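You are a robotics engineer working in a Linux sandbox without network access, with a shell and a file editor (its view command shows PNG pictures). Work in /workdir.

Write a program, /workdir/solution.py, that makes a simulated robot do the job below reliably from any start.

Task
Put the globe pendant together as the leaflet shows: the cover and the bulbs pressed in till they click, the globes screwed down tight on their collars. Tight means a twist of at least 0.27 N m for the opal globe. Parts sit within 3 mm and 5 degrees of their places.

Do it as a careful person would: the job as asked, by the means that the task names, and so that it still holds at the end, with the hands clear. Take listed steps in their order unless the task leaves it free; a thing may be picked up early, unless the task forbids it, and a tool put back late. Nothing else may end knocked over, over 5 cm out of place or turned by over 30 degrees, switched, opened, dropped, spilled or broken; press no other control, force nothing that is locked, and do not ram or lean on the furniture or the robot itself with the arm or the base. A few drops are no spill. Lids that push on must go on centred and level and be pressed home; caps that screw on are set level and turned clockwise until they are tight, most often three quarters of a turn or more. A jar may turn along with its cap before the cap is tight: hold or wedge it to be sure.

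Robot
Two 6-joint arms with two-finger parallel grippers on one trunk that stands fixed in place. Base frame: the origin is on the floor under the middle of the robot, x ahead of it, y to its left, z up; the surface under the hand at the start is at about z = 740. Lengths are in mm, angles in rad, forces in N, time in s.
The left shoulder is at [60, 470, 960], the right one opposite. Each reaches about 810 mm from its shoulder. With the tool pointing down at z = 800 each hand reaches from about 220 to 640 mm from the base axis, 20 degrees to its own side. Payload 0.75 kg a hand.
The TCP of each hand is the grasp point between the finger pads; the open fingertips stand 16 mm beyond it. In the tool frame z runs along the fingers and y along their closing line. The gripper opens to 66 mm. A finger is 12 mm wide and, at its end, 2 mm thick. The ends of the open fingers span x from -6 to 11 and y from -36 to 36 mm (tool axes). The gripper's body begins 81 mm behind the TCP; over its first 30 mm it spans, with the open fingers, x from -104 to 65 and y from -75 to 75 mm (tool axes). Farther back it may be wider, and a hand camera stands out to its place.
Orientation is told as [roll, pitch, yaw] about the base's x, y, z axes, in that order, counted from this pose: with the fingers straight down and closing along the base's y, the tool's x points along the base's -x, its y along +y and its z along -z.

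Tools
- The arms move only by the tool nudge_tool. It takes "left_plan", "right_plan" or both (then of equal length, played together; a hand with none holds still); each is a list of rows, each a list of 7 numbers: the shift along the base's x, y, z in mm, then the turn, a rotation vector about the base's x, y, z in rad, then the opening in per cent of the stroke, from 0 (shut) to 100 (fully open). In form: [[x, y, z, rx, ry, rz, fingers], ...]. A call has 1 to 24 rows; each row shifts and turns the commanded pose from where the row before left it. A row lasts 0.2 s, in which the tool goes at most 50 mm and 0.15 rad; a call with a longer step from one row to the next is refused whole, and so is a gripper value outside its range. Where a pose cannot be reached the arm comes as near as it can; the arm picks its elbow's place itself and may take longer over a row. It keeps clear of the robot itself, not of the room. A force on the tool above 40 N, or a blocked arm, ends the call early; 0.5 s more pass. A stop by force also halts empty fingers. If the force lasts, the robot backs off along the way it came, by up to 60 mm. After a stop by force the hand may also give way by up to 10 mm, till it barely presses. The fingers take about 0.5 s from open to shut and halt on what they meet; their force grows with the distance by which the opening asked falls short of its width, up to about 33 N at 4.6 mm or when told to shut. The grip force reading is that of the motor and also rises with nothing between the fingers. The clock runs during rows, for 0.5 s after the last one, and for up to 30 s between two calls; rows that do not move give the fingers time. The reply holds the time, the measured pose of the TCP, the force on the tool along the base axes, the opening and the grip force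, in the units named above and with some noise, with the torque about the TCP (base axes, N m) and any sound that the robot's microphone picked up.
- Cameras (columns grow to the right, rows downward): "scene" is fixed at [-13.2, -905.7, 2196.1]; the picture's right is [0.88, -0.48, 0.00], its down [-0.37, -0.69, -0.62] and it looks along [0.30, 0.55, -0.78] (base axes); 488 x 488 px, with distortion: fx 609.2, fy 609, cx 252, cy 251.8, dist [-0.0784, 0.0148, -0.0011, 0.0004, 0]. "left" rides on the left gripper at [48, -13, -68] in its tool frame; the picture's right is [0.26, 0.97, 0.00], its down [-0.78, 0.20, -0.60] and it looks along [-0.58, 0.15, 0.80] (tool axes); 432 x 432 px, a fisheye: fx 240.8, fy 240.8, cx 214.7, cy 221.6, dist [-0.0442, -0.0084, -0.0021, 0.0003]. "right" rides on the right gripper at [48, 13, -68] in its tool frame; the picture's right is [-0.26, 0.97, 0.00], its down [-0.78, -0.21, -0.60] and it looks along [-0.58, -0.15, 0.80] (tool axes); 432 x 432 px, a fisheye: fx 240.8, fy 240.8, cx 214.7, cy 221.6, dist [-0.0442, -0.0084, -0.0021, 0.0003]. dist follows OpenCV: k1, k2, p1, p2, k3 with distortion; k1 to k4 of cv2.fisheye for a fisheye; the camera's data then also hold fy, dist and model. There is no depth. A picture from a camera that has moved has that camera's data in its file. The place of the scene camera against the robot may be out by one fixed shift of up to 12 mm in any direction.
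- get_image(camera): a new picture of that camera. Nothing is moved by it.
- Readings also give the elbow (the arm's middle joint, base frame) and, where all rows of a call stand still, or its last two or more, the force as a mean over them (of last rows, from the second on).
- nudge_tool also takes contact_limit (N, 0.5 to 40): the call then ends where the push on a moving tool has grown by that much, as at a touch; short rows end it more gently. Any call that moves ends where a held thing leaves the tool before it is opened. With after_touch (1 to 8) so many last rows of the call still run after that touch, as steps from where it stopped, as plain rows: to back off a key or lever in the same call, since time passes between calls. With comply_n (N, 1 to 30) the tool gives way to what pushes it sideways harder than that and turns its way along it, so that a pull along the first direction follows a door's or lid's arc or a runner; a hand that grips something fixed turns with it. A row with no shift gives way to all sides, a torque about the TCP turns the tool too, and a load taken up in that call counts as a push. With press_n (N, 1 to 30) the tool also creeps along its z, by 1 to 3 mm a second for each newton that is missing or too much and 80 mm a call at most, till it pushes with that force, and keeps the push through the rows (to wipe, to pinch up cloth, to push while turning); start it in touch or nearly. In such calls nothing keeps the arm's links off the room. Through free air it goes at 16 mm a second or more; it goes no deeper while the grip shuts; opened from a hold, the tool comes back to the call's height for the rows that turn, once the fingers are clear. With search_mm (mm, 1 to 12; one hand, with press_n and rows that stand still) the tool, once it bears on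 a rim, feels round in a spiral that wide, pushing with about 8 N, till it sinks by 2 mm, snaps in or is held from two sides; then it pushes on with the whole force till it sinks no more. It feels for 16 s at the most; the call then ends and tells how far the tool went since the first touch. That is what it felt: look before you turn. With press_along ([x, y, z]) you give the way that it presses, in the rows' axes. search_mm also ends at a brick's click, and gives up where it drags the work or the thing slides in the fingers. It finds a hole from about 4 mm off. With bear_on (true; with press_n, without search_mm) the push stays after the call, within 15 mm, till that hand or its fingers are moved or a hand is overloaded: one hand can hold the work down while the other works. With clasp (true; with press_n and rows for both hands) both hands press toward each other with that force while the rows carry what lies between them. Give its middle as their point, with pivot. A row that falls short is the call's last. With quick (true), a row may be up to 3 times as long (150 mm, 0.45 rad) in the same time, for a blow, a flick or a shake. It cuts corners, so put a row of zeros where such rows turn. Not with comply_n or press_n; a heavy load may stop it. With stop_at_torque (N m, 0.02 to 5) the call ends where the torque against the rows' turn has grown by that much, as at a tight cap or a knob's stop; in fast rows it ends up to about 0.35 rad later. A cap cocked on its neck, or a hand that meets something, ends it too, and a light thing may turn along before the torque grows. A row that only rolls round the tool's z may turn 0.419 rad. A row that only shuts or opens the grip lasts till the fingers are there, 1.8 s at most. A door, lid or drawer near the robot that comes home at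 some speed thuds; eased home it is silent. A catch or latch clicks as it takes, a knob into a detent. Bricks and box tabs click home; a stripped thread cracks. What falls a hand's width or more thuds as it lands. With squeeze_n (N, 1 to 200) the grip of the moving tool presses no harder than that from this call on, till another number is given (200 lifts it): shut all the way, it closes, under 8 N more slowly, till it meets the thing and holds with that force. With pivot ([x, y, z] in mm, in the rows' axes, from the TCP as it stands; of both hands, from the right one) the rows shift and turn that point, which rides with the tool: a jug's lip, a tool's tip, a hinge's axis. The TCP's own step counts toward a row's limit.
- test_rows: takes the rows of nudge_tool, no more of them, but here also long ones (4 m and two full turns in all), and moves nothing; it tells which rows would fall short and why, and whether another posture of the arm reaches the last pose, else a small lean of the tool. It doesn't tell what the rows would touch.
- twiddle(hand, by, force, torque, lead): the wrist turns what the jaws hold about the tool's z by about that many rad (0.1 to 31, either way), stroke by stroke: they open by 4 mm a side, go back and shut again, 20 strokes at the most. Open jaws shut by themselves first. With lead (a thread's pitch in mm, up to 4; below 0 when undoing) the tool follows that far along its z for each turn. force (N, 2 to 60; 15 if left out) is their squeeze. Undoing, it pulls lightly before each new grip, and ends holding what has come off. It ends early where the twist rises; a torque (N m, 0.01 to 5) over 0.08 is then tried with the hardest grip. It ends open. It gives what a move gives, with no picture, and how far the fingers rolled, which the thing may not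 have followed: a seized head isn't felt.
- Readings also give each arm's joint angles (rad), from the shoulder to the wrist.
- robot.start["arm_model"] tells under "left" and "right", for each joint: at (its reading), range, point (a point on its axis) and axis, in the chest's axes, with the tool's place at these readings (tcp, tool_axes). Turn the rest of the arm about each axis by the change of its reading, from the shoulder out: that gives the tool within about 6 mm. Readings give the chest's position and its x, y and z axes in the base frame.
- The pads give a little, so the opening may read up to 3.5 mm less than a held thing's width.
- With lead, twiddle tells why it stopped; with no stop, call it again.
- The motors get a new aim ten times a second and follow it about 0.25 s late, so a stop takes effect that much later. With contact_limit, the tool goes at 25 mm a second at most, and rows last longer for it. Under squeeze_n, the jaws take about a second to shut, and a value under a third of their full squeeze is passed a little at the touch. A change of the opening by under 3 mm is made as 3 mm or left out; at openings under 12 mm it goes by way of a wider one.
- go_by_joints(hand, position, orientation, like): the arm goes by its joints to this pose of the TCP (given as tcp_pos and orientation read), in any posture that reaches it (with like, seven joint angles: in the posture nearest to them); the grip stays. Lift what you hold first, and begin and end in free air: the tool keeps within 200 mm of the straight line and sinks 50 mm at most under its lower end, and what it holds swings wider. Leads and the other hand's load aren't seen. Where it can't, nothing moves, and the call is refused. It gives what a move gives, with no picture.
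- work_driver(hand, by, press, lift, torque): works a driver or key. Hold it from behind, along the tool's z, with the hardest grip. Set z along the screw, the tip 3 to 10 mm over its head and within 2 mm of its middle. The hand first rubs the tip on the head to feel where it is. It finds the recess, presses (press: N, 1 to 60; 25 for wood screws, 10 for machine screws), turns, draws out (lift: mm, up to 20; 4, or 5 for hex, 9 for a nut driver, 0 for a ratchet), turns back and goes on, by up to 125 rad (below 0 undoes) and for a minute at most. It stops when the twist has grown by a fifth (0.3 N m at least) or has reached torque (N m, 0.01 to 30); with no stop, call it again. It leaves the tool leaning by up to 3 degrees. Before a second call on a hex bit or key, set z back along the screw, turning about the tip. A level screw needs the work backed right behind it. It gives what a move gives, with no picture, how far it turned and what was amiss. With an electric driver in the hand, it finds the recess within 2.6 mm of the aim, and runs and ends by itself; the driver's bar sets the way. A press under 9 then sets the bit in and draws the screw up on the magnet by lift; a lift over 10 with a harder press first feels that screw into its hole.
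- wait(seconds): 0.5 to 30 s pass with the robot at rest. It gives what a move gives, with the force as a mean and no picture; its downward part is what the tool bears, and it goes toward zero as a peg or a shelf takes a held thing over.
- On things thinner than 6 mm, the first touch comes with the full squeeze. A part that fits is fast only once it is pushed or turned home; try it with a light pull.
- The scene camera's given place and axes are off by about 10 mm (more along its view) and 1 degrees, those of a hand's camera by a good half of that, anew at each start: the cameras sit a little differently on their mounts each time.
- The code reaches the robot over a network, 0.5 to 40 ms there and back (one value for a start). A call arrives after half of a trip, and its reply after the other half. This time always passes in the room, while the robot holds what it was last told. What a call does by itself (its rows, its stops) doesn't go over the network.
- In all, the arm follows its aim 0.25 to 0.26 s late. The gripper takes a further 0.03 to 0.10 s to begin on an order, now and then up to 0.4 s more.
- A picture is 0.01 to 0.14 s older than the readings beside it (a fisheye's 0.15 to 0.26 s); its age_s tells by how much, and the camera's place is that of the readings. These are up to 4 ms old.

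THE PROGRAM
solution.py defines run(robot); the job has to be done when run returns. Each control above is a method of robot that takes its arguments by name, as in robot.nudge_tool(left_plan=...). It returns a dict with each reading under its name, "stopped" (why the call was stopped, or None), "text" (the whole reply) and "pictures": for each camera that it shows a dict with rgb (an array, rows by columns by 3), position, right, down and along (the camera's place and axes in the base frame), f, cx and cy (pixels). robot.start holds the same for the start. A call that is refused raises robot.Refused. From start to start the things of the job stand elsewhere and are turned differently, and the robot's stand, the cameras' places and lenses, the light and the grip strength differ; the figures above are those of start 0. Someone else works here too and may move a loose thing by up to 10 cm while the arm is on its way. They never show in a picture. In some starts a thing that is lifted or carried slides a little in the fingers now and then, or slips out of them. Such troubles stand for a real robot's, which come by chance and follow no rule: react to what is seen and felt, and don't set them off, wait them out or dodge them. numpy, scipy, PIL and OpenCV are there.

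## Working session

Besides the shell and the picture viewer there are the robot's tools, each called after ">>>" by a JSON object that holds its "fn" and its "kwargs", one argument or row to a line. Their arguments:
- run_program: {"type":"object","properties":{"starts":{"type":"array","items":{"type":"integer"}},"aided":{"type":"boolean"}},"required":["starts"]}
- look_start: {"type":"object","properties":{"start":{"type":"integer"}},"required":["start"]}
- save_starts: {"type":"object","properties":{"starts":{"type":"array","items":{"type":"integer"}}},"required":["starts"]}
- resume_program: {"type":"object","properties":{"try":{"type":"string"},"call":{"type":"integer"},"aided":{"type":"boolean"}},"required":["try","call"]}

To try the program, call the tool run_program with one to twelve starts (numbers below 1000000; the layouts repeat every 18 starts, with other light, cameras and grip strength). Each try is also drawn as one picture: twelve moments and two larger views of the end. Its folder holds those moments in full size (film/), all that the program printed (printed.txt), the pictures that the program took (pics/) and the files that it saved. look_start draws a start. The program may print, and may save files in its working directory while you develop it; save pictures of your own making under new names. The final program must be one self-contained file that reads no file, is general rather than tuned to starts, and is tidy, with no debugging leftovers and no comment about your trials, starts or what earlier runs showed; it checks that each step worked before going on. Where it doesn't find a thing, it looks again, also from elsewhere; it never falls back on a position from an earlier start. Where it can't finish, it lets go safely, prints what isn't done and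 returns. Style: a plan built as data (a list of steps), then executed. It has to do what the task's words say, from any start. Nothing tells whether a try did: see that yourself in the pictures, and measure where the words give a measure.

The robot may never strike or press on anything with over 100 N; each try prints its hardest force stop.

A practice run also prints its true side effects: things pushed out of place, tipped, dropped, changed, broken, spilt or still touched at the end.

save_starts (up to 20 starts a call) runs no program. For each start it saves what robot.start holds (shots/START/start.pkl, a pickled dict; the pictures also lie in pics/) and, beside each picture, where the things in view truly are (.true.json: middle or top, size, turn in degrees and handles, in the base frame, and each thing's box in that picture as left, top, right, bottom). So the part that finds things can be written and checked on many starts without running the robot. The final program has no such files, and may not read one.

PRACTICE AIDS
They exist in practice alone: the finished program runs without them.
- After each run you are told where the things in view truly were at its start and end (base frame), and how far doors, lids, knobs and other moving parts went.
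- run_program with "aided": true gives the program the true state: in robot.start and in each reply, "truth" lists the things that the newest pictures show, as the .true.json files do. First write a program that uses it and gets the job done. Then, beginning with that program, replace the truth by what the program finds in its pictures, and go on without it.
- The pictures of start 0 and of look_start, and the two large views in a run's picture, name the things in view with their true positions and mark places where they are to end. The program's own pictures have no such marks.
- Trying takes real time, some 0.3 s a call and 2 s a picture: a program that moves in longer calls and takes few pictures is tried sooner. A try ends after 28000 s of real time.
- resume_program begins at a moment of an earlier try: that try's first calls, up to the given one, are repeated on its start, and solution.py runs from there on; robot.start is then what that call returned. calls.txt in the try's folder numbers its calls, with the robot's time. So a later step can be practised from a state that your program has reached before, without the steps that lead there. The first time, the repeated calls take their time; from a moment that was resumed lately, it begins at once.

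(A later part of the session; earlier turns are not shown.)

```bash
cd /workdir && ls -la . src exp runs | head -120 && wc -l src/* && cat src/a_geo.py src/b_things.py
```

```text
.:
total 792
drwxr-xr-x 10 agent agent   4096 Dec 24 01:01 .
drwxr-xr-x 22 root  root    4096 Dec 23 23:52 ..
-rw-r--r--  1 agent agent    544 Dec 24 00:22 build.py
-rw-r--r--  1 agent agent  24379 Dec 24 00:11 cal.pkl
drwxr-xr-x  2 agent agent   4096 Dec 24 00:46 exp
-rw-r--r--  1 agent agent   1475 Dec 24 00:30 fr.py
-rw-r--r--  1 agent agent   2927 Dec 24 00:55 lib.py
-rw-r--r--  1 agent agent    774 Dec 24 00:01 mont.py
-rw-r--r--  1 agent agent   1141 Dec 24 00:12 mounts.pkl
-rw-r--r--  1 agent agent    625 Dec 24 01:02 o1
-rw-r--r--  1 agent agent    597 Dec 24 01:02 o2
-rw-r--r--  1 agent agent 567130 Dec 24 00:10 obs.pkl
-rw-r--r--  1 agent agent    139 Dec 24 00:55 par.sh
drwxr-xr-x  2 agent agent   4096 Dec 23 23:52 pics
drwxr-xr-x 34 agent agent   4096 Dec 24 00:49 runs
drwxr-xr-x 20 agent agent   4096 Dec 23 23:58 shots
-rw-r--r--  1 agent agent  31648 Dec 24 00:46 solution.py
drwxr-xr-x  2 agent agent   4096 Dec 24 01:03 src
drwxr-xr-x  2 agent agent   4096 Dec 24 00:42 src_old
drwxr-xr-x  3 agent agent   4096 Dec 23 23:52 start0
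-rw-r--r--  1 agent agent    895 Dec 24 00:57 t.py
-rw-r--r--  1 agent agent    855 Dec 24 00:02 t1.py
-rw-r--r--  1 agent agent   2472 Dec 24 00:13 t10.py
-rw-r--r--  1 agent agent   1214 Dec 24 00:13 t11.py
-rw-r--r--  1 agent agent   2232 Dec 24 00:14 t12.py
-rw-r--r--  1 agent agent    740 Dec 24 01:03 t2.py
-rw-r--r--  1 agent agent   1749 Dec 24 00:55 t3.py
-rw-r--r--  1 agent agent   1145 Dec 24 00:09 t4.py
-rw-r--r--  1 agent agent   1082 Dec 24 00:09 t5.py
-rw-r--r--  1 agent agent   1879 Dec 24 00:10 t6.py
-rw-r--r--  1 agent agent   2620 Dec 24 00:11 t7.py
-rw-r--r--  1 agent agent   2141 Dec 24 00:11 t8.py
-rw-r--r--  1 agent agent   2664 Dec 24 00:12 t9.py
-rw-r--r--  1 agent agent   2368 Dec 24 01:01 tp.py
-rw-r--r--  1 agent agent  45119 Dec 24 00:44 truth.pkl
drwxr-xr-x  2 agent agent   4096 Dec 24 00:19 v

exp:
total 36
drwxr-xr-x  2 agent agent 4096 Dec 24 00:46 .
drwxr-xr-x 10 agent agent 4096 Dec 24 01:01 ..
-rw-r--r--  1 agent agent 3193 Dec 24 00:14 cal.py
-rw-r--r--  1 agent agent 2494 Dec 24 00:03 e1.py
-rw-r--r--  1 agent agent 3964 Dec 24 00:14 e2.py
-rw-r--r--  1 agent agent 7690 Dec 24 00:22 e3.py
-rw-r--r--  1 agent agent 1612 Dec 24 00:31 e4.py
-rw-r--r--  1 agent agent  518 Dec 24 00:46 s1.py

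runs:
total 136
drwxr-xr-x 34 agent agent 4096 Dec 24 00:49 .
drwxr-xr-x 10 agent agent 4096 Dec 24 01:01 ..
drwxr-xr-x  3 agent agent 4096 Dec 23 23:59 002_start4
drwxr-xr-x  4 agent agent 4096 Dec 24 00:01 003_start4
drwxr-xr-x  4 agent agent 4096 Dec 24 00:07 004_start0
drwxr-xr-x  4 agent agent 4096 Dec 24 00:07 004_start1
drwxr-xr-x  4 agent agent 4096 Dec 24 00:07 004_start13
drwxr-xr-x  4 agent agent 4096 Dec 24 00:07 004_start4
drwxr-xr-x  4 agent agent 4096 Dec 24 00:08 004_start6
drwxr-xr-x  4 agent agent 4096 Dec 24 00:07 004_start8
drwxr-xr-x  4 agent agent 4096 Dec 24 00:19 005_start0
drwxr-xr-x  4 agent agent 4096 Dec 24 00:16 005_start1
drwxr-xr-x  4 agent agent 4096 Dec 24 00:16 005_start13
drwxr-xr-x  4 agent agent 4096 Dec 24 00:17 005_start4
drwxr-xr-x  4 agent agent 4096 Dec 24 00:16 005_start8
drwxr-xr-x  4 agent agent 4096 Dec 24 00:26 006_start0
drwxr-xr-x  4 agent agent 4096 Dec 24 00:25 006_start1
drwxr-xr-x  4 agent agent 4096 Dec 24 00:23 006_start13
drwxr-xr-x  4 agent agent 4096 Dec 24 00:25 006_start4
drwxr-xr-x  4 agent agent 4096 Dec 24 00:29 006_start6
drwxr-xr-x  4 agent agent 4096 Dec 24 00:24 006_start8
drwxr-xr-x  4 agent agent 4096 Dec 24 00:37 007_start0
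drwxr-xr-x  4 agent agent 4096 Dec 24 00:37 007_start1
drwxr-xr-x  4 agent agent 4096 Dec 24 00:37 007_start13
drwxr-xr-x  4 agent agent 4096 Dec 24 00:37 007_start4
drwxr-xr-x  4 agent agent 4096 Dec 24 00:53 008_start0
drwxr-xr-x  4 agent agent 4096 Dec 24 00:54 008_start1
drwxr-xr-x  4 agent agent 4096 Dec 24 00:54 008_start2
drwxr-xr-x  4 agent agent 4096 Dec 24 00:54 008_start3
drwxr-xr-x  4 agent agent 4096 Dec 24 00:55 008_start4
drwxr-xr-x  4 agent agent 4096 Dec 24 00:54 008_start5
drwxr-xr-x  4 agent agent 4096 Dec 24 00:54 008_start6
drwxr-xr-x  4 agent agent 4096 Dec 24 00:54 008_start7
drwxr-xr-x  4 agent agent 4096 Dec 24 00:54 008_start8

src:
total 92
drwxr-xr-x  2 agent agent  4096 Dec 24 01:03 .
drwxr-xr-x 10 agent agent  4096 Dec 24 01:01 ..
-rw-r--r--  1 agent agent  5785 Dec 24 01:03 a_geo.py
-rw-r--r--  1 agent agent  8611 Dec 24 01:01 b_things.py
-rw-r--r--  1 agent agent  8351 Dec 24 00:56 c_view.py
-rw-r--r--  1 agent agent  8276 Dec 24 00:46 d_arm.py
-rw-r--r--  1 agent agent  6643 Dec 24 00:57 e_find.py
-rw-r--r--  1 agent agent  9253 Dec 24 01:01 f_world.py
-rw-r--r--  1 agent agent 12581 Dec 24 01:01 g_plan.py
-rw-r--r--  1 agent agent  1318 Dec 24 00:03 z_dev.py
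  164 src/a_geo.py
  200 src/b_things.py
  152 src/c_view.py
  158 src/d_arm.py
  130 src/e_find.py
  165 src/f_world.py
  227 src/g_plan.py
   41 src/z_dev.py
 1237 total
"""Puts the globe pendant together: the cover, then four collars, four bulbs and four globes.

The hand cameras first survey the table and calibrate both arms. Each step of PLAN then fetches a part, by way of
a free place on the table if it has to be stood up or passed to the other hand, fits it and checks the result.
Lengths are in mm and angles in rad; a pose is a 4 x 4 matrix.
"""
from collections import namedtuple
from copy import copy
from dataclasses import dataclass
from functools import cache
from itertools import product

import cv2
import numpy as np
from scipy.optimize import least_squares, lsq_linear
from scipy.spatial.transform import Rotation

HANDS = ("left", "right")
SIDE = {"left": 1.0, "right": -1.0}
UP = np.array([0.0, 0.0, 1.0])
DEG = np.pi / 180


class Setback(Exception):
    """Something did not work; the table is looked at anew before the step is tried again."""


# ---------------------------------------------------------------------------------------------------- geometry

def norm(v):
    return np.linalg.norm(v, axis=-1)


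def unit(v):
    return np.asarray(v, float) / np.maximum(norm(v), 1e-12)[..., None]


def wrap(angle, period=2 * np.pi):
    return (angle + period / 2) % period - period / 2


def ramp(x, low, high):
    return np.clip((x - low) / (high - low), 0, 1)


def bearing(v):
    return np.arctan2(v[1], v[0])


def turn(vector):
    return cv2.Rodrigues(np.array(vector, float))[0]


def turn_of(matrix):
    return Rotation.from_matrix(matrix[:3, :3]).as_rotvec()


def rot(axis, angle):
    """Turns about the x (0), y (1) or z (2) axis, for one angle or an array of them."""
    m = np.zeros(np.shape(angle) + (3, 3))
    i, j = (axis + 1) % 3, (axis + 2) % 3
    m[..., axis, axis] = 1
    m[..., i, i] = m[..., j, j] = np.cos(angle)
    m[..., j, i], m[..., i, j] = np.sin(angle), -np.sin(angle)
    return m


def frame(position=(0, 0, 0), axes=np.eye(3)):
    pose = np.zeros(np.broadcast_shapes(np.shape(position)[:-1], np.shape(axes)[:-2]) + (4, 4))
    pose[..., :3, :3], pose[..., :3, 3], pose[..., 3, 3] = axes, position, 1
    return pose


def inverse(pose):
    return np.linalg.inv(pose)


def apply(pose, points):
    points = np.asarray(points, float)
    moved = np.atleast_2d(points) @ np.swapaxes(pose[..., :3, :3], -1, -2) + pose[..., None, :3, 3]
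    return moved if points.ndim > 1 else moved[..., 0, :]


def shifted(pose, by):
    return frame(pose[..., :3, 3] + by, pose[..., :3, :3])


def varied(pose, change):
    """A pose shifted by the first three numbers and turned about its own origin by the last three."""
    return frame(pose[:3, 3] + change[:3], turn(change[3:6]) @ pose[:3, :3])


def pinned(place, axes, point):
    """The pose with these axes whose own point lies at the place."""
    return frame(place - axes @ np.asarray(point, float), axes)


def between(a, b, share):
    return varied(a, share * np.r_[(b - a)[:3, 3], turn_of(b @ inverse(a))])


def apart(a, b):
    """The way between two poses in mm, counting a turn as the shift that takes as long."""
    return max(norm((b - a)[:3, 3]), 310 * norm(turn_of(b @ inverse(a))))


def tilt(pose):
    return np.arccos(np.clip(pose[2, 2], -1, 1))


def square_to(axis):
    """Two unit vectors that make a right-handed set with the axis."""
    u = unit(np.cross(axis, [1.0, 0, 0] if abs(axis[0]) < 0.9 else [0, 1.0, 0]))
    return u, np.cross(axis, u)


def axes_along(axis):
    return np.column_stack([*square_to(axis), axis])


def tool_axes(heading, lean=0.0):
    """Fingers down and closing level, leaning out toward the heading, with the camera behind them."""
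    return rot(2, heading) @ rot(1, np.pi - lean)


class Chain:
    """The six joints of one arm: waist, shoulder, elbow, forearm roll, wrist bend, wrist roll."""
    UPPER, KINK, FORE, HAND = 305.85, 0.19595, 300.0, 199.74
    TOOL = np.array([[0.0, 0, 1], [0, 1, 0], [-1, 0, 0]])
    LOW = np.array([-2.4, -1.7, 0.3, -2.3, 0.2, -2.85])
    HIGH = np.array([2.4, 1.205, 3.0, 2.3, 1.95, 2.85])

    def __init__(self, shoulder):
        self.shoulder = np.array(shoulder, float)

    def links(self, q):
        """Elbow, wrist, the joints' axes and the tool's pose."""
        q = np.moveaxis(q, -1, 0)
        waist = rot(2, q[0])
        elbow = self.shoulder + self.UPPER * (waist @ rot(1, q[1] + self.KINK))[..., 2]
        fore = waist @ rot(1, q[1] + q[2] - np.pi / 2) @ rot(0, q[3])
        wrist = elbow + self.FORE * fore[..., 0]
        hand = fore @ rot(1, q[4]) @ rot(0, q[5])
        axes = np.stack([waist[..., 2], waist[..., 1], waist[..., 1], fore[..., 0], fore[..., 1], hand[..., 0]], -2)
        return elbow, wrist, axes, frame(wrist + self.HAND * hand[..., 0], hand @ self.TOOL)

    def pose(self, q):
        return self.links(q)[3]

    def joints(self, pose):
        """The elbow-up joint angles for poses of the tool; not numbers beyond the arm's length."""
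        d = pose[..., :3, 3] - self.HAND * pose[..., :3, 2] - self.shoulder
        a, b, span = self.UPPER, self.FORE, norm(d)
        span = np.where((span > 100) & (span < a + b), span, np.nan)
        slope = np.arctan2(norm(d[..., :2]), d[..., 2])
        upper = slope - np.arccos((a * a + span * span - b * b) / (2 * a * span))
        fore = slope + np.arccos((b * b + span * span - a * a) / (2 * b * span))
        waist = np.arctan2(d[..., 1], d[..., 0])
        m = rot(1, np.pi / 2 - fore) @ rot(2, -waist) @ pose[..., :3, :3] @ self.TOOL.T
        return np.stack([waist, upper - self.KINK, fore - upper + self.KINK, np.arctan2(m[..., 1, 0], -m[..., 2, 0]),
                         np.arccos(np.clip(m[..., 0, 0], -1, 1)), np.arctan2(m[..., 0, 1], m[..., 0, 2])], -1)

    def within(self, q):
        return np.all((q > self.LOW) & (q < self.HIGH), -1)
# ------------------------------------------------------------------------------------------- shapes of things

TABLE = 740.0
SOCKETS = np.array([[-150.0, 0, 92], [150, 0, 92], [-60, 0, 127], [60, 0, 127]])


def block(length, width, low, high):
    return [0, 0, (low + high) / 2, length / 2, width / 2, (high - low) / 2, 0, 0]


def drum(radius, low, high, x=0, y=0):
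    return [x, y, (low + high) / 2, 0, 0, (high - low) / 2, radius, 0]


def ball(radius):
    return [0, 0, 0, 0, 0, 0, 0, radius]


SOLIDS = {
    "canopy": [block(380, 100, 0, 16), block(38, 28, 16, 30)]
    + [solid for x, _, z in SOCKETS
       for solid in (drum(4.5, 16, z - 39, x), drum(14.5, z - 39, z - 17, x), drum(10.3, z - 17, z, x))],
    "globe holder": [block(170, 170, 0, 14)] + [drum(7, 14, 24, x, y) for x, y in product((-45, 45), repeat=2)],
    "bulb holder": [block(180, 50, 0, 20)],
    "cover": [block(46, 36, -10, 10)],
    "collar": [drum(21, -4.5, 4.5)],
    "bulb": [block(11, 4, -21, -13), drum(7.5, -13, 21)],
    "globe": [ball(30), drum(13, -34, -24)],
}
FOOT = {"cover": 10.0, "collar": 4.5, "bulb": 21.0, "globe": 34.0}


@dataclass(eq=False)
class Thing:
    kind: str
    pose: np.ndarray
    sure: float = 1.0
    inspected: bool = False

    @property
    def place(self):
        return self.pose[:3, 3]

    @property
    def axis(self):
        return self.pose[:3, 2]


class Solids:
    """The room that some things take up."""

    def __init__(self, things):
        self.sizes = np.array([solid[3:] for t in things for solid in SOLIDS[t.kind]], np.float32).reshape(-1, 5)
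        self.frames = np.array([inverse(t.pose @ frame(solid[:3])) for t in things for solid in SOLIDS[t.kind]],
                               np.float32).reshape(-1, 4, 4)

    def gaps(self, points, chosen=slice(None)):
        sizes, frames = self.sizes[chosen].T[..., None], self.frames[chosen]
        x, y, z = np.abs(np.swapaxes(frames[:, :3, :3] @ np.float32(points.T) + frames[:, :3, 3:], 0, 1)) - sizes[:3]
        side = np.hypot(np.maximum(x, 0), np.maximum(y, 0)) + np.minimum(np.maximum(x, y), 0) - sizes[3]
        return np.hypot(np.maximum(side, 0), np.maximum(z, 0)) + np.minimum(np.maximum(side, z), 0) - sizes[4]

    def gap(self, points, most=70.0):
        """How far each point is from the nearest solid; below zero inside one."""
        flat = np.reshape(points, (-1, 3))
        middle = (flat.min(0) + flat.max(0)) / 2
        near = self.gaps(middle[None])[:, 0] < norm(flat - middle).max() + most
        return self.gaps(flat, near).min(0, initial=most).reshape(np.shape(points)[:-1])

    def hides(self, points, eye):
        way, gone, hidden = unit(eye - points), np.full(len(points), 2.0), np.zeros(len(points), bool)
        for _ in range(12):
            gap = self.gap(points + way * np.minimum(gone, norm(eye - points))[:, None], 25)
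            hidden |= gap < -0.25
            gone += np.maximum(gap, 0) + 2.5
        return hidden


# An outline is a list of (curve, material) pairs: seen from the eye, the material lies on the curve's left.

def arc(centre, u, v, radius, first=0.0, last=2 * np.pi, count=12):
    angles = first + (last - first) * (np.arange(count)[:, None] + 0.5) / count
    return centre + radius * (np.cos(angles) * u + np.sin(angles) * v)


def line(a, b, count=8):
    return np.linspace(a, b, count + 2)[1:-1]


def facing(eye):
    """Level unit vectors: the one toward the eye and the one that it sees pointing right."""
    u = unit(eye * [1, 1, 0])
    return u, np.cross(UP, u)


def flanks(eye, radius, low, high, material, count=6, centre=np.zeros(3)):
    u, v = facing(eye - centre)
    near = min(radius / norm((eye - centre)[:2]), 1)
    right, left = (centre + radius * (near * u + side * np.sqrt(1 - near * near) * v) for side in (1, -1))
    return [(line(right + low * UP, right + high * UP, count), material),
            (line(left + high * UP, left + low * UP, count), material)]


def oblong(centre, length, width, material, counts=(10, 8)):
    corners = centre + np.array([[-1, -1, 0], [1, -1, 0], [1, 1, 0], [-1, 1, 0]]) * [length / 2, width / 2, 0]
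    return [(line(corners[k], corners[(k + 1) % 4], counts[k % 2]), material) for k in range(4)]


def box_outline(eye, solid, material, count):
    centre, half, curves = np.array(solid[:3]), np.array(solid[3:6]), []
    faces = [(normal, normal @ (eye - centre - normal * half) > 0) for normal in (*np.eye(3), *-np.eye(3))]
    for (front, front_seen), (back, back_seen) in product(faces, faces):
        if front_seen and not back_seen and front @ back == 0:
            middle, along = centre + (front + back) * half, np.cross(front, back) * half
            curves.append((line(middle - along, middle + along, count), material))
    return curves


def drum_outline(eye, radius, low, high, material, counts, bevel=0.0):
    u, v = facing(eye)
    top = (1.7, 4.58) if eye[2] > high else (1.44, -1.44)
    bottom = (-1.44, 1.44) if eye[2] > low else (4.58, 1.7)
    return flanks(eye, radius, low, high - 3 * bevel, material, counts[0]) + [
        (arc((high - bevel / 2) * UP, u, v, radius - bevel, *top, counts[1]), material),
        (arc(low * UP, u, v, radius - bevel / 2, *bottom, counts[1]), material)]


def canopy_outline(eye):
    curves = oblong(16 * UP, 380, 100, "shine", (40, 12)) + oblong(30 * UP, 38, 28, "white")
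    for top in SOCKETS:
        u, v = facing(eye - top)
        curves += flanks(eye, 10.3, -14, -1, "white", 8, top) + flanks(eye, 14.5, -39, -17, "brass", 10, top)
        curves += oblong(top, 13, 5.8, "dark", (5, 2))
        curves += [(arc(top, u, v, 9.6, 2.2, 4.2, 8), "white"), (arc(top - 17 * UP, u, v, 10.3, -1, 1, 8), "white")]
    return curves


def collar_outline(eye):
    u, v = facing(eye)
    return [(arc(4.5 * UP, u, v, 21, count=48), "shine"), (arc(4.5 * UP, u, -v, 11.1, count=28), "shine")]


def bulb_outline(eye):
    return drum_outline(eye, 7.4, -13, 21, "pale", (14, 10), 1.0)


def globe_outline(eye):
    toward, right, sine = unit(eye), facing(eye)[1], min(30 / norm(eye), 0.99)
    return [(arc(30 * sine * toward, right, np.cross(toward, right), 30 * np.sqrt(1 - sine ** 2), count=60), "white")]


OUTLINES = {
    "canopy": canopy_outline,
    "globe holder": lambda eye: oblong(14 * UP, 170, 170, "shine", (20, 20)),
    "bulb holder": lambda eye: oblong(20 * UP, 180, 50, "shine", (20, 8)),
    "cover": lambda eye: box_outline(eye, SOLIDS["cover"][0], "dark", 10),
    "collar": collar_outline,
    "bulb": bulb_outline,
    "globe": globe_outline,
}

# Sections through a finger in the tool's axes: z, least and most x, inner and outer y from the pad.
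FINGER = np.array([[-78, -24, 20, 9, 28], [-53, -27, 23, 6.5, 29], [-42, -23, 25.5, 6, 29], [-32, -19, 21, 5, 25],
                   [-23, -16, 18, 3.5, 19], [15.7, -2, 9.5, 0, 2]])


def finger_section(z, width, side, count=2):
    low, high, inner, outer = (np.interp(z, FINGER[:, 0], column) for column in FINGER.T[1:])
    return [[x, side * (width / 2 + y), z] for x in np.linspace(low, high, count) for y in (inner, outer)]


def fingers_outline(eye, width):
    curves = []
    for side in (1, -1):
        edges = [([8.1, 1.5, 15.7], [15.9, 18.6, -23.1], 16)]
        if side * eye[1] < width / 2 - 10:
            edges += [([-25.5, 6.7, -52.4], [-1.5, -0.07, 14.8], 24), ([-1.5, -0.07, 14.8], [9.1, 0.1, 15.2], 4)]
        curves += [(((line(*edge) + [0, width / 2, 0]) * [1, side, 1])[::-side], "dark") for edge in edges]
    return curves


@cache
def hand_balls(width):
    """Balls (x, y, z, radius) that stand for the fingers, the rail, the camera, the motor's housing and the wrist."""
    fingers = [[*point, 0] for z in (15.7, 10, 4, -3, -12, -23, -32, -42, -53, -66) for side in (1, -1)
               for point in finger_section(z, width, side, 3 if z > -20 else 4)]
    rail = [[x, y, -91, 13] for x in (-24, -1, 22) for y in np.linspace(-65, 65, 8)]
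    camera = [[53, y, -76, 15] for y in (-13, 13)]
    housing = [[x, y, z, 17] for x in (-105, -80, -55) for y in (-10, 10) for z in (-110, -122)]
    return np.array(fingers + rail + camera + housing + [[0, 0, z, 38] for z in (-125, -160, -200)])


@cache
def part_balls(kind):
    """Balls that stand for a carried part."""
    return np.array({
        "cover": [[x, y, z, 5] for x, y, z in product((-19, -6, 6, 19), (-14, 0, 14), (-5, 5))],
        "collar": [[*point, 4.5] for radius in (6, 16.5) for point in arc(0, *square_to(UP), radius)],
        "bulb": [[0, 0, z, 7.5] for z in (-13.5, -4.5, 4.5, 13.5)],
        "globe": [[0, 0, 0, 30], [0, 0, -21, 13]]}[kind], float)
```

```bash
cd /workdir && cat src/c_view.py src/d_arm.py
```

```text
# ---------------------------------------------------------------------------------------------------- pictures

def table_colour(picture):
    rgb = cv2.GaussianBlur(np.float32(picture["rgb"]), (0, 0), 1.5).reshape(-1, 3)
    rgb = rgb[rgb.mean(1) > 70]
    blue = rgb[:, 2] / (rgb[:, 0] + 1)
    return np.median(rgb[blue >= np.percentile(blue, 60)], 0)


class View:
    """A hand camera's picture, its lens and pose, and maps of how well each pixel fits each material."""

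    def __init__(self, picture, arm):
        self.arm, self.q, self.width = arm, arm.q, arm.width
        self.focal = np.array([picture["f"], picture["fy"]])
        self.middle = np.array([picture["cx"], picture["cy"]])
        self.bend = np.r_[picture["dist"][::-1], 1]
        self.rgb = picture["rgb"]  # dev
        rgb = np.float32(picture["rgb"])
        ratio = np.log((cv2.GaussianBlur(rgb, (0, 0), 0.6) + 8) / (arm.table_colour + 8))
        warm, light = ratio[..., 0] - ratio[..., 2], ratio.mean(2)
        lit = ramp(light, -1.2, -0.8)
        self.colour = rgb / arm.table_colour.mean()
        self.maps = {
            "table": ramp(warm, 0.18, 0.08) * lit,
            "thing": ramp(warm, 0.08, 0.28) * lit,
            "white": ramp(warm, 0.08, 0.22) * ramp(warm, 0.62, 0.46) * ramp(light, -0.9, -0.5),
            "brass": ramp(warm, 0.3, 0.55) * lit,
            "pale": 0.7 * light - 2.5 * np.abs(warm - 0.5),
            "dark": ramp(light, -0.3, -1.3),
            "shine": light + 0.6 * warm,
        }
        rows, columns = np.indices(warm.shape)
        self.lens = np.float32(np.hypot(columns - self.middle[0], rows - self.middle[1]) < 0.95 * self.focal[0])
        self.locate()

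    @property
    def eye(self):
        return self.pose[:3, 3]

    def altered(self, **changes):
        other = copy(self)
        vars(other).update(changes)
        return other

    def locate(self):
        """Take the camera's pose from what is now known of the arm, and blank out the fingers."""
        mount = self.arm.mount()
        self.pose = self.arm.pose_at(self.q) @ mount
        clear = np.uint8(self.lens)
        levels = np.linspace(15.7, -78, 20)
        for side, pair in product((1, -1), zip(levels, levels[1:])):
            corners = self.project([p for z in pair for p in finger_section(z, self.width, side, 5)], mount)
            cv2.fillConvexPoly(clear, cv2.convexHull(np.int32(np.round(corners))), 0)
        self.clear = np.float32(cv2.erode(clear, np.ones((3, 3), np.uint8), borderValue=0))

    def spread(self, angle):
        """How far from the picture's middle, in focal lengths, a ray at this angle lands."""
        return angle * np.polyval(self.bend, angle * angle)

    def project(self, points, pose=None):
        pose = self.pose if pose is None else pose
        p = (np.asarray(points, float) - pose[:3, 3]) @ pose[:3, :3]
        off = np.maximum(np.hypot(p[..., 0], p[..., 1]), 1e-9)
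        angle = np.minimum(np.arctan2(off, p[..., 2]), 1.6)
        return self.middle + self.focal * p[..., :2] * (self.spread(angle) / off)[..., None]

    def at_height(self, pixel, z):
        p = (pixel - self.middle) / self.focal
        angles = np.linspace(0, 1.5, 300)
        angle = np.interp(norm(p), self.spread(angles), angles)
        ray = self.pose[:3, :3] @ np.r_[unit(p) * np.sin(angle), np.cos(angle)]
        return self.eye + ray * (z - self.eye[2]) / min(ray[2], -1e-3)

    @staticmethod
    def sample(image, pixels):
        p = np.float32(pixels)
        flat = p.reshape(-1, p.shape[-2] if p.ndim > 1 else 1, 2)
        return cv2.remap(image, flat, None, cv2.INTER_LINEAR).reshape(p.shape[:-1] + image.shape[2:])

    def shows(self, material, points):
        return self.sample(self.maps[material], self.project(points))

    def sees(self, points):
        return self.sample(self.clear, self.project(points)) > 0.99


class Fit:
    """The pose of an outline, fitted to the edges in pictures along with how far bright edges spill over.

    doubt is how far the pose may be from the guess (three shifts, three turns), reaches how many pixels wide each
    round looks for edges. seen is the share of the outline that is in view, support the share of that on an edge.
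    """
    STEP = 0.5

    def __init__(self, views, outline, guess, doubt, reaches=(6, 3, 2), solids=None):
        self.outline, self.solids, self.pose = outline, solids, guess
        self.views = views  # dev
        leash, change = np.maximum(np.r_[doubt, 0.25], 1e-5) ** -2.0, np.zeros(7)
        for reach in reaches:
            self.marks = []  # dev
            rows = [self.search(view, reach) for view in views]
            miss, slopes, strength, shown = (np.concatenate(column) for column in zip(*rows))
            change[6] = 0
            for width in np.geomspace(reach, max(0.6, reach / 4), 6):
                weight = strength / (1 + (miss / width) ** 2) ** 2
                firmness = slopes.T @ (slopes * weight[:, None]) + np.diag(leash)
                step = -np.linalg.solve(firmness, slopes.T @ (weight * miss) + leash * change)
                change, miss = change + step, miss + slopes @ step
            self.pose = varied(guess, change)
        self.place = self.pose[:3, 3]
        self.hits = int(np.sum((np.abs(miss) < 1.0) & (strength > 0.25)))
        self.seen = float(shown.mean())
        self.support = self.hits / max(shown.sum(), 1)
        self.sure = self.hits / (shown.sum() + 25)
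        self.equations = np.column_stack([slopes[:, 6], slopes[:, :6], miss - change[6] * slopes[:, 6]])
        self.equations *= np.sqrt(weight)[:, None]
        self.state, self.miss, self.firmness, self.bloom = shown * 1 + ((np.abs(miss) < 1.0) & (strength > 0.25)), miss, firmness, change[6]  # dev

    def search(self, view, reach):
        """For each point of the outline: how far it is off its edge, how that varies with the pose, the edge's
        strength, and whether it is in view."""
        curves = self.outline(apply(inverse(self.pose), view.eye))
        points = apply(self.pose, np.concatenate([curve for curve, _ in curves]))
        onward = np.concatenate([np.gradient(curve, axis=0) for curve, _ in curves]) @ self.pose[:3, :3].T
        materials = np.repeat([material for _, material in curves], [len(curve) for curve, _ in curves])
        pixels = view.project(points)
        self.marks.append(pixels)  # dev
        normals = unit((view.project(points + 0.01 * onward) - pixels)[:, ::-1] * [-1, 1])
        motions = np.array([*(np.broadcast_to(e, points.shape) for e in np.eye(3)),
                            *(np.cross(e, points - self.pose[:3, 3]) for e in np.eye(3))])
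        slopes = np.column_stack([*np.sum((view.project(points + 1e-4 * motions) - pixels) * normals, 2) / 1e-4,
                                  np.where(materials == "dark", -1, 1)])
        offsets = np.arange(-reach - 2.5, reach + 2.51, self.STEP)
        grid = pixels[:, None] + offsets[:, None] * normals[:, None]
        colour, clear = view.sample(view.colour, grid) ** 2.2, view.sample(view.clear, grid) > 0.99
        inside = np.zeros(grid.shape[:2])
        for material in set(materials):
            inside[materials == material] = view.sample(view.maps[material], grid[materials == material])
        edge = norm(colour[:, 5:-3] - colour[:, 3:-5]) + 0.5 * norm(colour[:, 6:-2] - colour[:, 2:-6])
        contrast = edge / 2.2 / (colour[:, 4:-4].mean(2) + 0.01) ** 0.55
        proper = ramp(inside[:, :-8] - inside[:, 8:], 0.0, 0.35) * clear[:, :-8] * clear[:, 8:]
        score = (np.sqrt(contrast) * proper * np.exp(-0.5 * (offsets[4:-4] / (1.2 * reach)) ** 2))[:, 1:-1]
        score *= (edge[:, 1:-1] >= edge[:, :-2]) & (edge[:, 1:-1] > edge[:, 2:])
        n, k = np.arange(len(points)), score.argmax(1) + 1
        before, peak, after = edge[n, k - 1], edge[n, k], edge[n, k + 1]
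        fine = np.clip(0.5 * (after - before) / np.maximum(2 * peak - before - after, 1e-6), -0.5, 0.5)
        shown = clear[:, len(offsets) // 2 - 4] & clear[:, len(offsets) // 2 + 4]
        if self.solids and shown.any():
            shown[shown] = ~self.solids(self.pose).hides(points[shown], view.eye)
        strength = ramp(contrast[n, k], 0.04, 0.25) * proper[n, k] * (score[n, k - 1] > 0) * shown
        return -(offsets[k + 4] + fine * self.STEP), slopes, strength, shown
# -------------------------------------------------------------------------------------------------------- arms

STROKE = 66.0
TIP = np.array([3.0, 0, 10])
MOUNTS = {"left": frame([47.7, -12.7, -67.2], turn([-0.5438, -0.4183, 1.2641])),
          "right": frame([47.7, 12.7, -67.2], turn([-0.4485, -0.5822, 1.7592]))}


class Arm:
    """One arm, driven by where its tool truly is.

    errors holds the joints' offsets, the shoulder's shift, and the camera's shift and turn on its mount.
    Each joint's command leads the joint by its lag (friction holds it back by up to its play), by its sag under
    the arm's weight, and by the strain with which it exerts a load.
    """
    STIFFNESS = np.array([43, 265, 227, 78, 37, 10.4])
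    PLAY = np.array([2.5, 11.5, 7.0, 3.0, 2.5, 2.5]) / 1000

    def __init__(self, robot, hand):
        self.robot, self.hand, self.side = robot, hand, SIDE[hand]
        self.chain = Chain(np.add(robot.start["chest position"], robot.start["arm_model"][hand]["point"][1]))
        self.table_colour = table_colour(robot.start["pictures"][hand])
        self.errors = np.zeros(15)
        self.play, self.lag, self.strain = self.PLAY, np.zeros(6), np.zeros(6)
        self.opening = STROKE
        self.read(robot.start)

    def read(self, reply):
        axes = Rotation.from_euler("xyz", reply[self.hand + "_orientation"]).as_matrix() @ tool_axes(0)
        coarse = np.delete(reply[self.hand + "_joint angles"], 2) * [-self.side, 1, 1, -self.side, 1, -self.side]
        fine = self.chain.joints(frame(reply[self.hand + "_tcp_pos"], axes))
        self.q = fine if np.abs(fine - coarse).max() < 0.1 else coarse
        self.width = reply[self.hand + "_width"]
        self.force = np.array(reply[self.hand + "_force"])  # dev
        self.moment = np.array(reply[self.hand + "_moment"])

    def call(self, name, **arguments):
        try:
            return getattr(self.robot, name)(**arguments)
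        except self.robot.Refused as refusal:
            raise Setback(f"{name} was refused: {refusal}") from refusal

    def look(self):
        self.read(self.call("wait", seconds=0.5))
        return View(self.call("get_image", camera=self.hand)["pictures"][self.hand], self)

    def pose_at(self, q, errors=None):
        errors = self.errors if errors is None else errors
        return shifted(self.chain.pose(q + errors[:6]), errors[6:9])

    def mount(self):
        return varied(MOUNTS[self.hand], self.errors[9:])

    @property
    def pose(self):
        return self.pose_at(self.q)

    def joints(self, pose):
        return self.chain.joints(shifted(pose, -self.errors[6:9])) - self.errors[:6]

    def jacobian(self, q, point):
        """How a point of the tool shifts, and the tool turns, with each joint."""
        elbow, wrist, axes, tool = self.chain.links(q + self.errors[:6])
        pivots = np.array([self.chain.shoulder, self.chain.shoulder, elbow, wrist, wrist, wrist])
        return np.vstack([np.cross(axes, apply(tool, point) - pivots).T, axes.T])

    def bend(self, q, force, point):
        """How far the commands must lead the soft joints to exert a force at a point of the tool."""
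        return self.jacobian(q, point)[:3].T @ force / 1000 / self.STIFFNESS

    def sag(self, q):
        elbow = -5 * Chain.UPPER * np.sin(q[1] + Chain.KINK) * np.eye(6)[1] / 1000 / self.STIFFNESS
        return elbow + self.bend(q, 9.6 * UP, [0, 0, 13.5 - Chain.HAND])

    def send(self, aims, **options):
        """Play a run of commanded joint angles, of which the first is the present command; tell what was heard."""
        poses = self.chain.pose(np.array(aims))
        rows = [[*(b - a)[:3, 3], *turn_of(b @ inverse(a)), 100 * self.opening / STROKE]
                for a, b in zip(poses, poses[1:])]
        heard = ""
        for part in np.array_split(rows, -(-len(rows) // 24)):
            reply = self.call("nudge_tool", **{self.hand + "_plan": part.tolist()}, **options)
            self.read(reply)
            heard += str(reply.get("heard") or "")
            if reply["stopped"]:
                self.lag, self.strain = np.zeros(6), np.zeros(6)
                raise Setback(f"the {self.hand} arm was stopped: {reply['stopped']}")
        return heard

    def follow(self, path, speed=190.0, push=0.0, point=TIP):
        """Go through joint angles that lie close together, easing in and out; end pushing down at the point."""
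        path = np.array([self.q, *path])
        if np.isnan(path).any():
            raise Setback(f"the {self.hand} arm cannot reach that far")
        poses = self.chain.pose(path)
        legs = [max(apart(a, b), 1e-6) for a, b in zip(poses, poses[1:])]
        way = np.r_[0, np.cumsum(np.maximum(legs, 130 * np.abs(np.diff(path, axis=0)).max(1)))]
        strain = self.bend(path[-1], -push * UP, point)
        winding = apart(*self.chain.pose(self.q + [self.strain, strain]))
        strides = np.zeros(0)
        while strides.sum() < way[-1] + 0.5 * winding:
            k = np.arange(len(strides) + 1)
            strides = np.minimum(0.2 * speed, np.minimum(10 + 12 * k, 3 + 8 * k[::-1] ** 1.5))
        shares = np.r_[0, np.cumsum(strides)] / strides.sum()
        steps = np.stack([np.interp(shares * way[-1], way, joint) for joint in path.T], 1)
        aims, lag = [self.q + self.sag(self.q) + self.lag + self.strain], self.lag
        for before, step, share in zip(steps, steps[1:], shares[1:]):
            lag = np.where(np.abs(step - before) > 0.0004, np.sign(step - before) * self.play, lag)
            aims.append(step + self.sag(step) + lag + (1 - share) * self.strain + share * strain)
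        heard = self.send(aims)
        short = path[-1] - self.q
        if not push and not self.strain.any() and way[-1] < 60:
            turned = (lag * self.lag < 0) & (np.abs(short) < 1.5 * self.PLAY + 0.003)
            self.play = np.clip(self.play + 0.2 * turned * short * np.sign(lag), 0.5 * self.PLAY, self.PLAY + 0.005)
        self.lag, self.strain = np.sign(lag) * self.play, strain + short * bool(push)
        return heard

    def track(self, *poses):
        """Joint angles along straight lines through poses of the tool."""
        steps = []
        for a, b in zip(poses, poses[1:]):
            count = int(apart(a, b) / 10) + 1
            steps += [between(a, b, (k + 1) / count) for k in range(count)]
        return self.joints(np.array(steps))

    def glide(self, *poses, **manner):
        return self.follow(self.track(self.pose, *poses), **manner)

    def miss(self, goal, point=TIP):
        return np.r_[apply(goal, point) - apply(self.pose, point), turn_of(goal @ inverse(self.pose))]

    def settle(self, goal, point=TIP, across=0.35, height=1.5, lean=0.7 * DEG):
        """Creep up on a pose, where it can without turning the two heavy joints back."""
        allowed, weights = np.array([across, across, height, lean, lean, lean]), np.array([2, 2, 1, 1, 1, 1])
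        boost, unmet = np.zeros(6), np.zeros(3)
        for _ in range(8):
            miss = self.miss(goal, point) / allowed
            if np.abs(miss).max() < 1:
                break
            slopes = self.jacobian(self.q, point) / allowed[:, None]
            onward = np.sign(self.lag) * [0, 1, 1, 0, 0, 0]
            bounds = np.where(onward > 0, 0, -1.0), np.where(onward < 0, 0, 1.0)
            system = np.vstack([slopes * weights[:, None], np.diag([120, 40, 40, 10, 10, 10])])
            step = lsq_linear(system, np.r_[miss * weights, np.zeros(6)], bounds, method="bvls").x
            if np.abs(slopes @ step - miss).max() > 0.85:
                step = self.joints(goal) - self.q
            before = self.q
            self.follow([before + step + boost * (boost * step > 0)], 60)
            stuck = (np.abs(step) > 0.001) & ((self.q - before) * np.sign(step) < 0.0007)
            boost = np.where(stuck, 0.25 * np.sign(step) * self.play, 0)
            unmet += self.miss(self.pose_at(before + step), point)[:3]
            if norm(unmet) > 12:
                break
        EVENTS.append(("settle", _, self.miss(goal, point), allowed, self.q, self.play))  # dev

    def grip(self, opening, squeeze=200.0):
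        self.opening = float(np.clip(opening, 0, STROKE))
        self.send([self.q, self.q], squeeze_n=squeeze)
```

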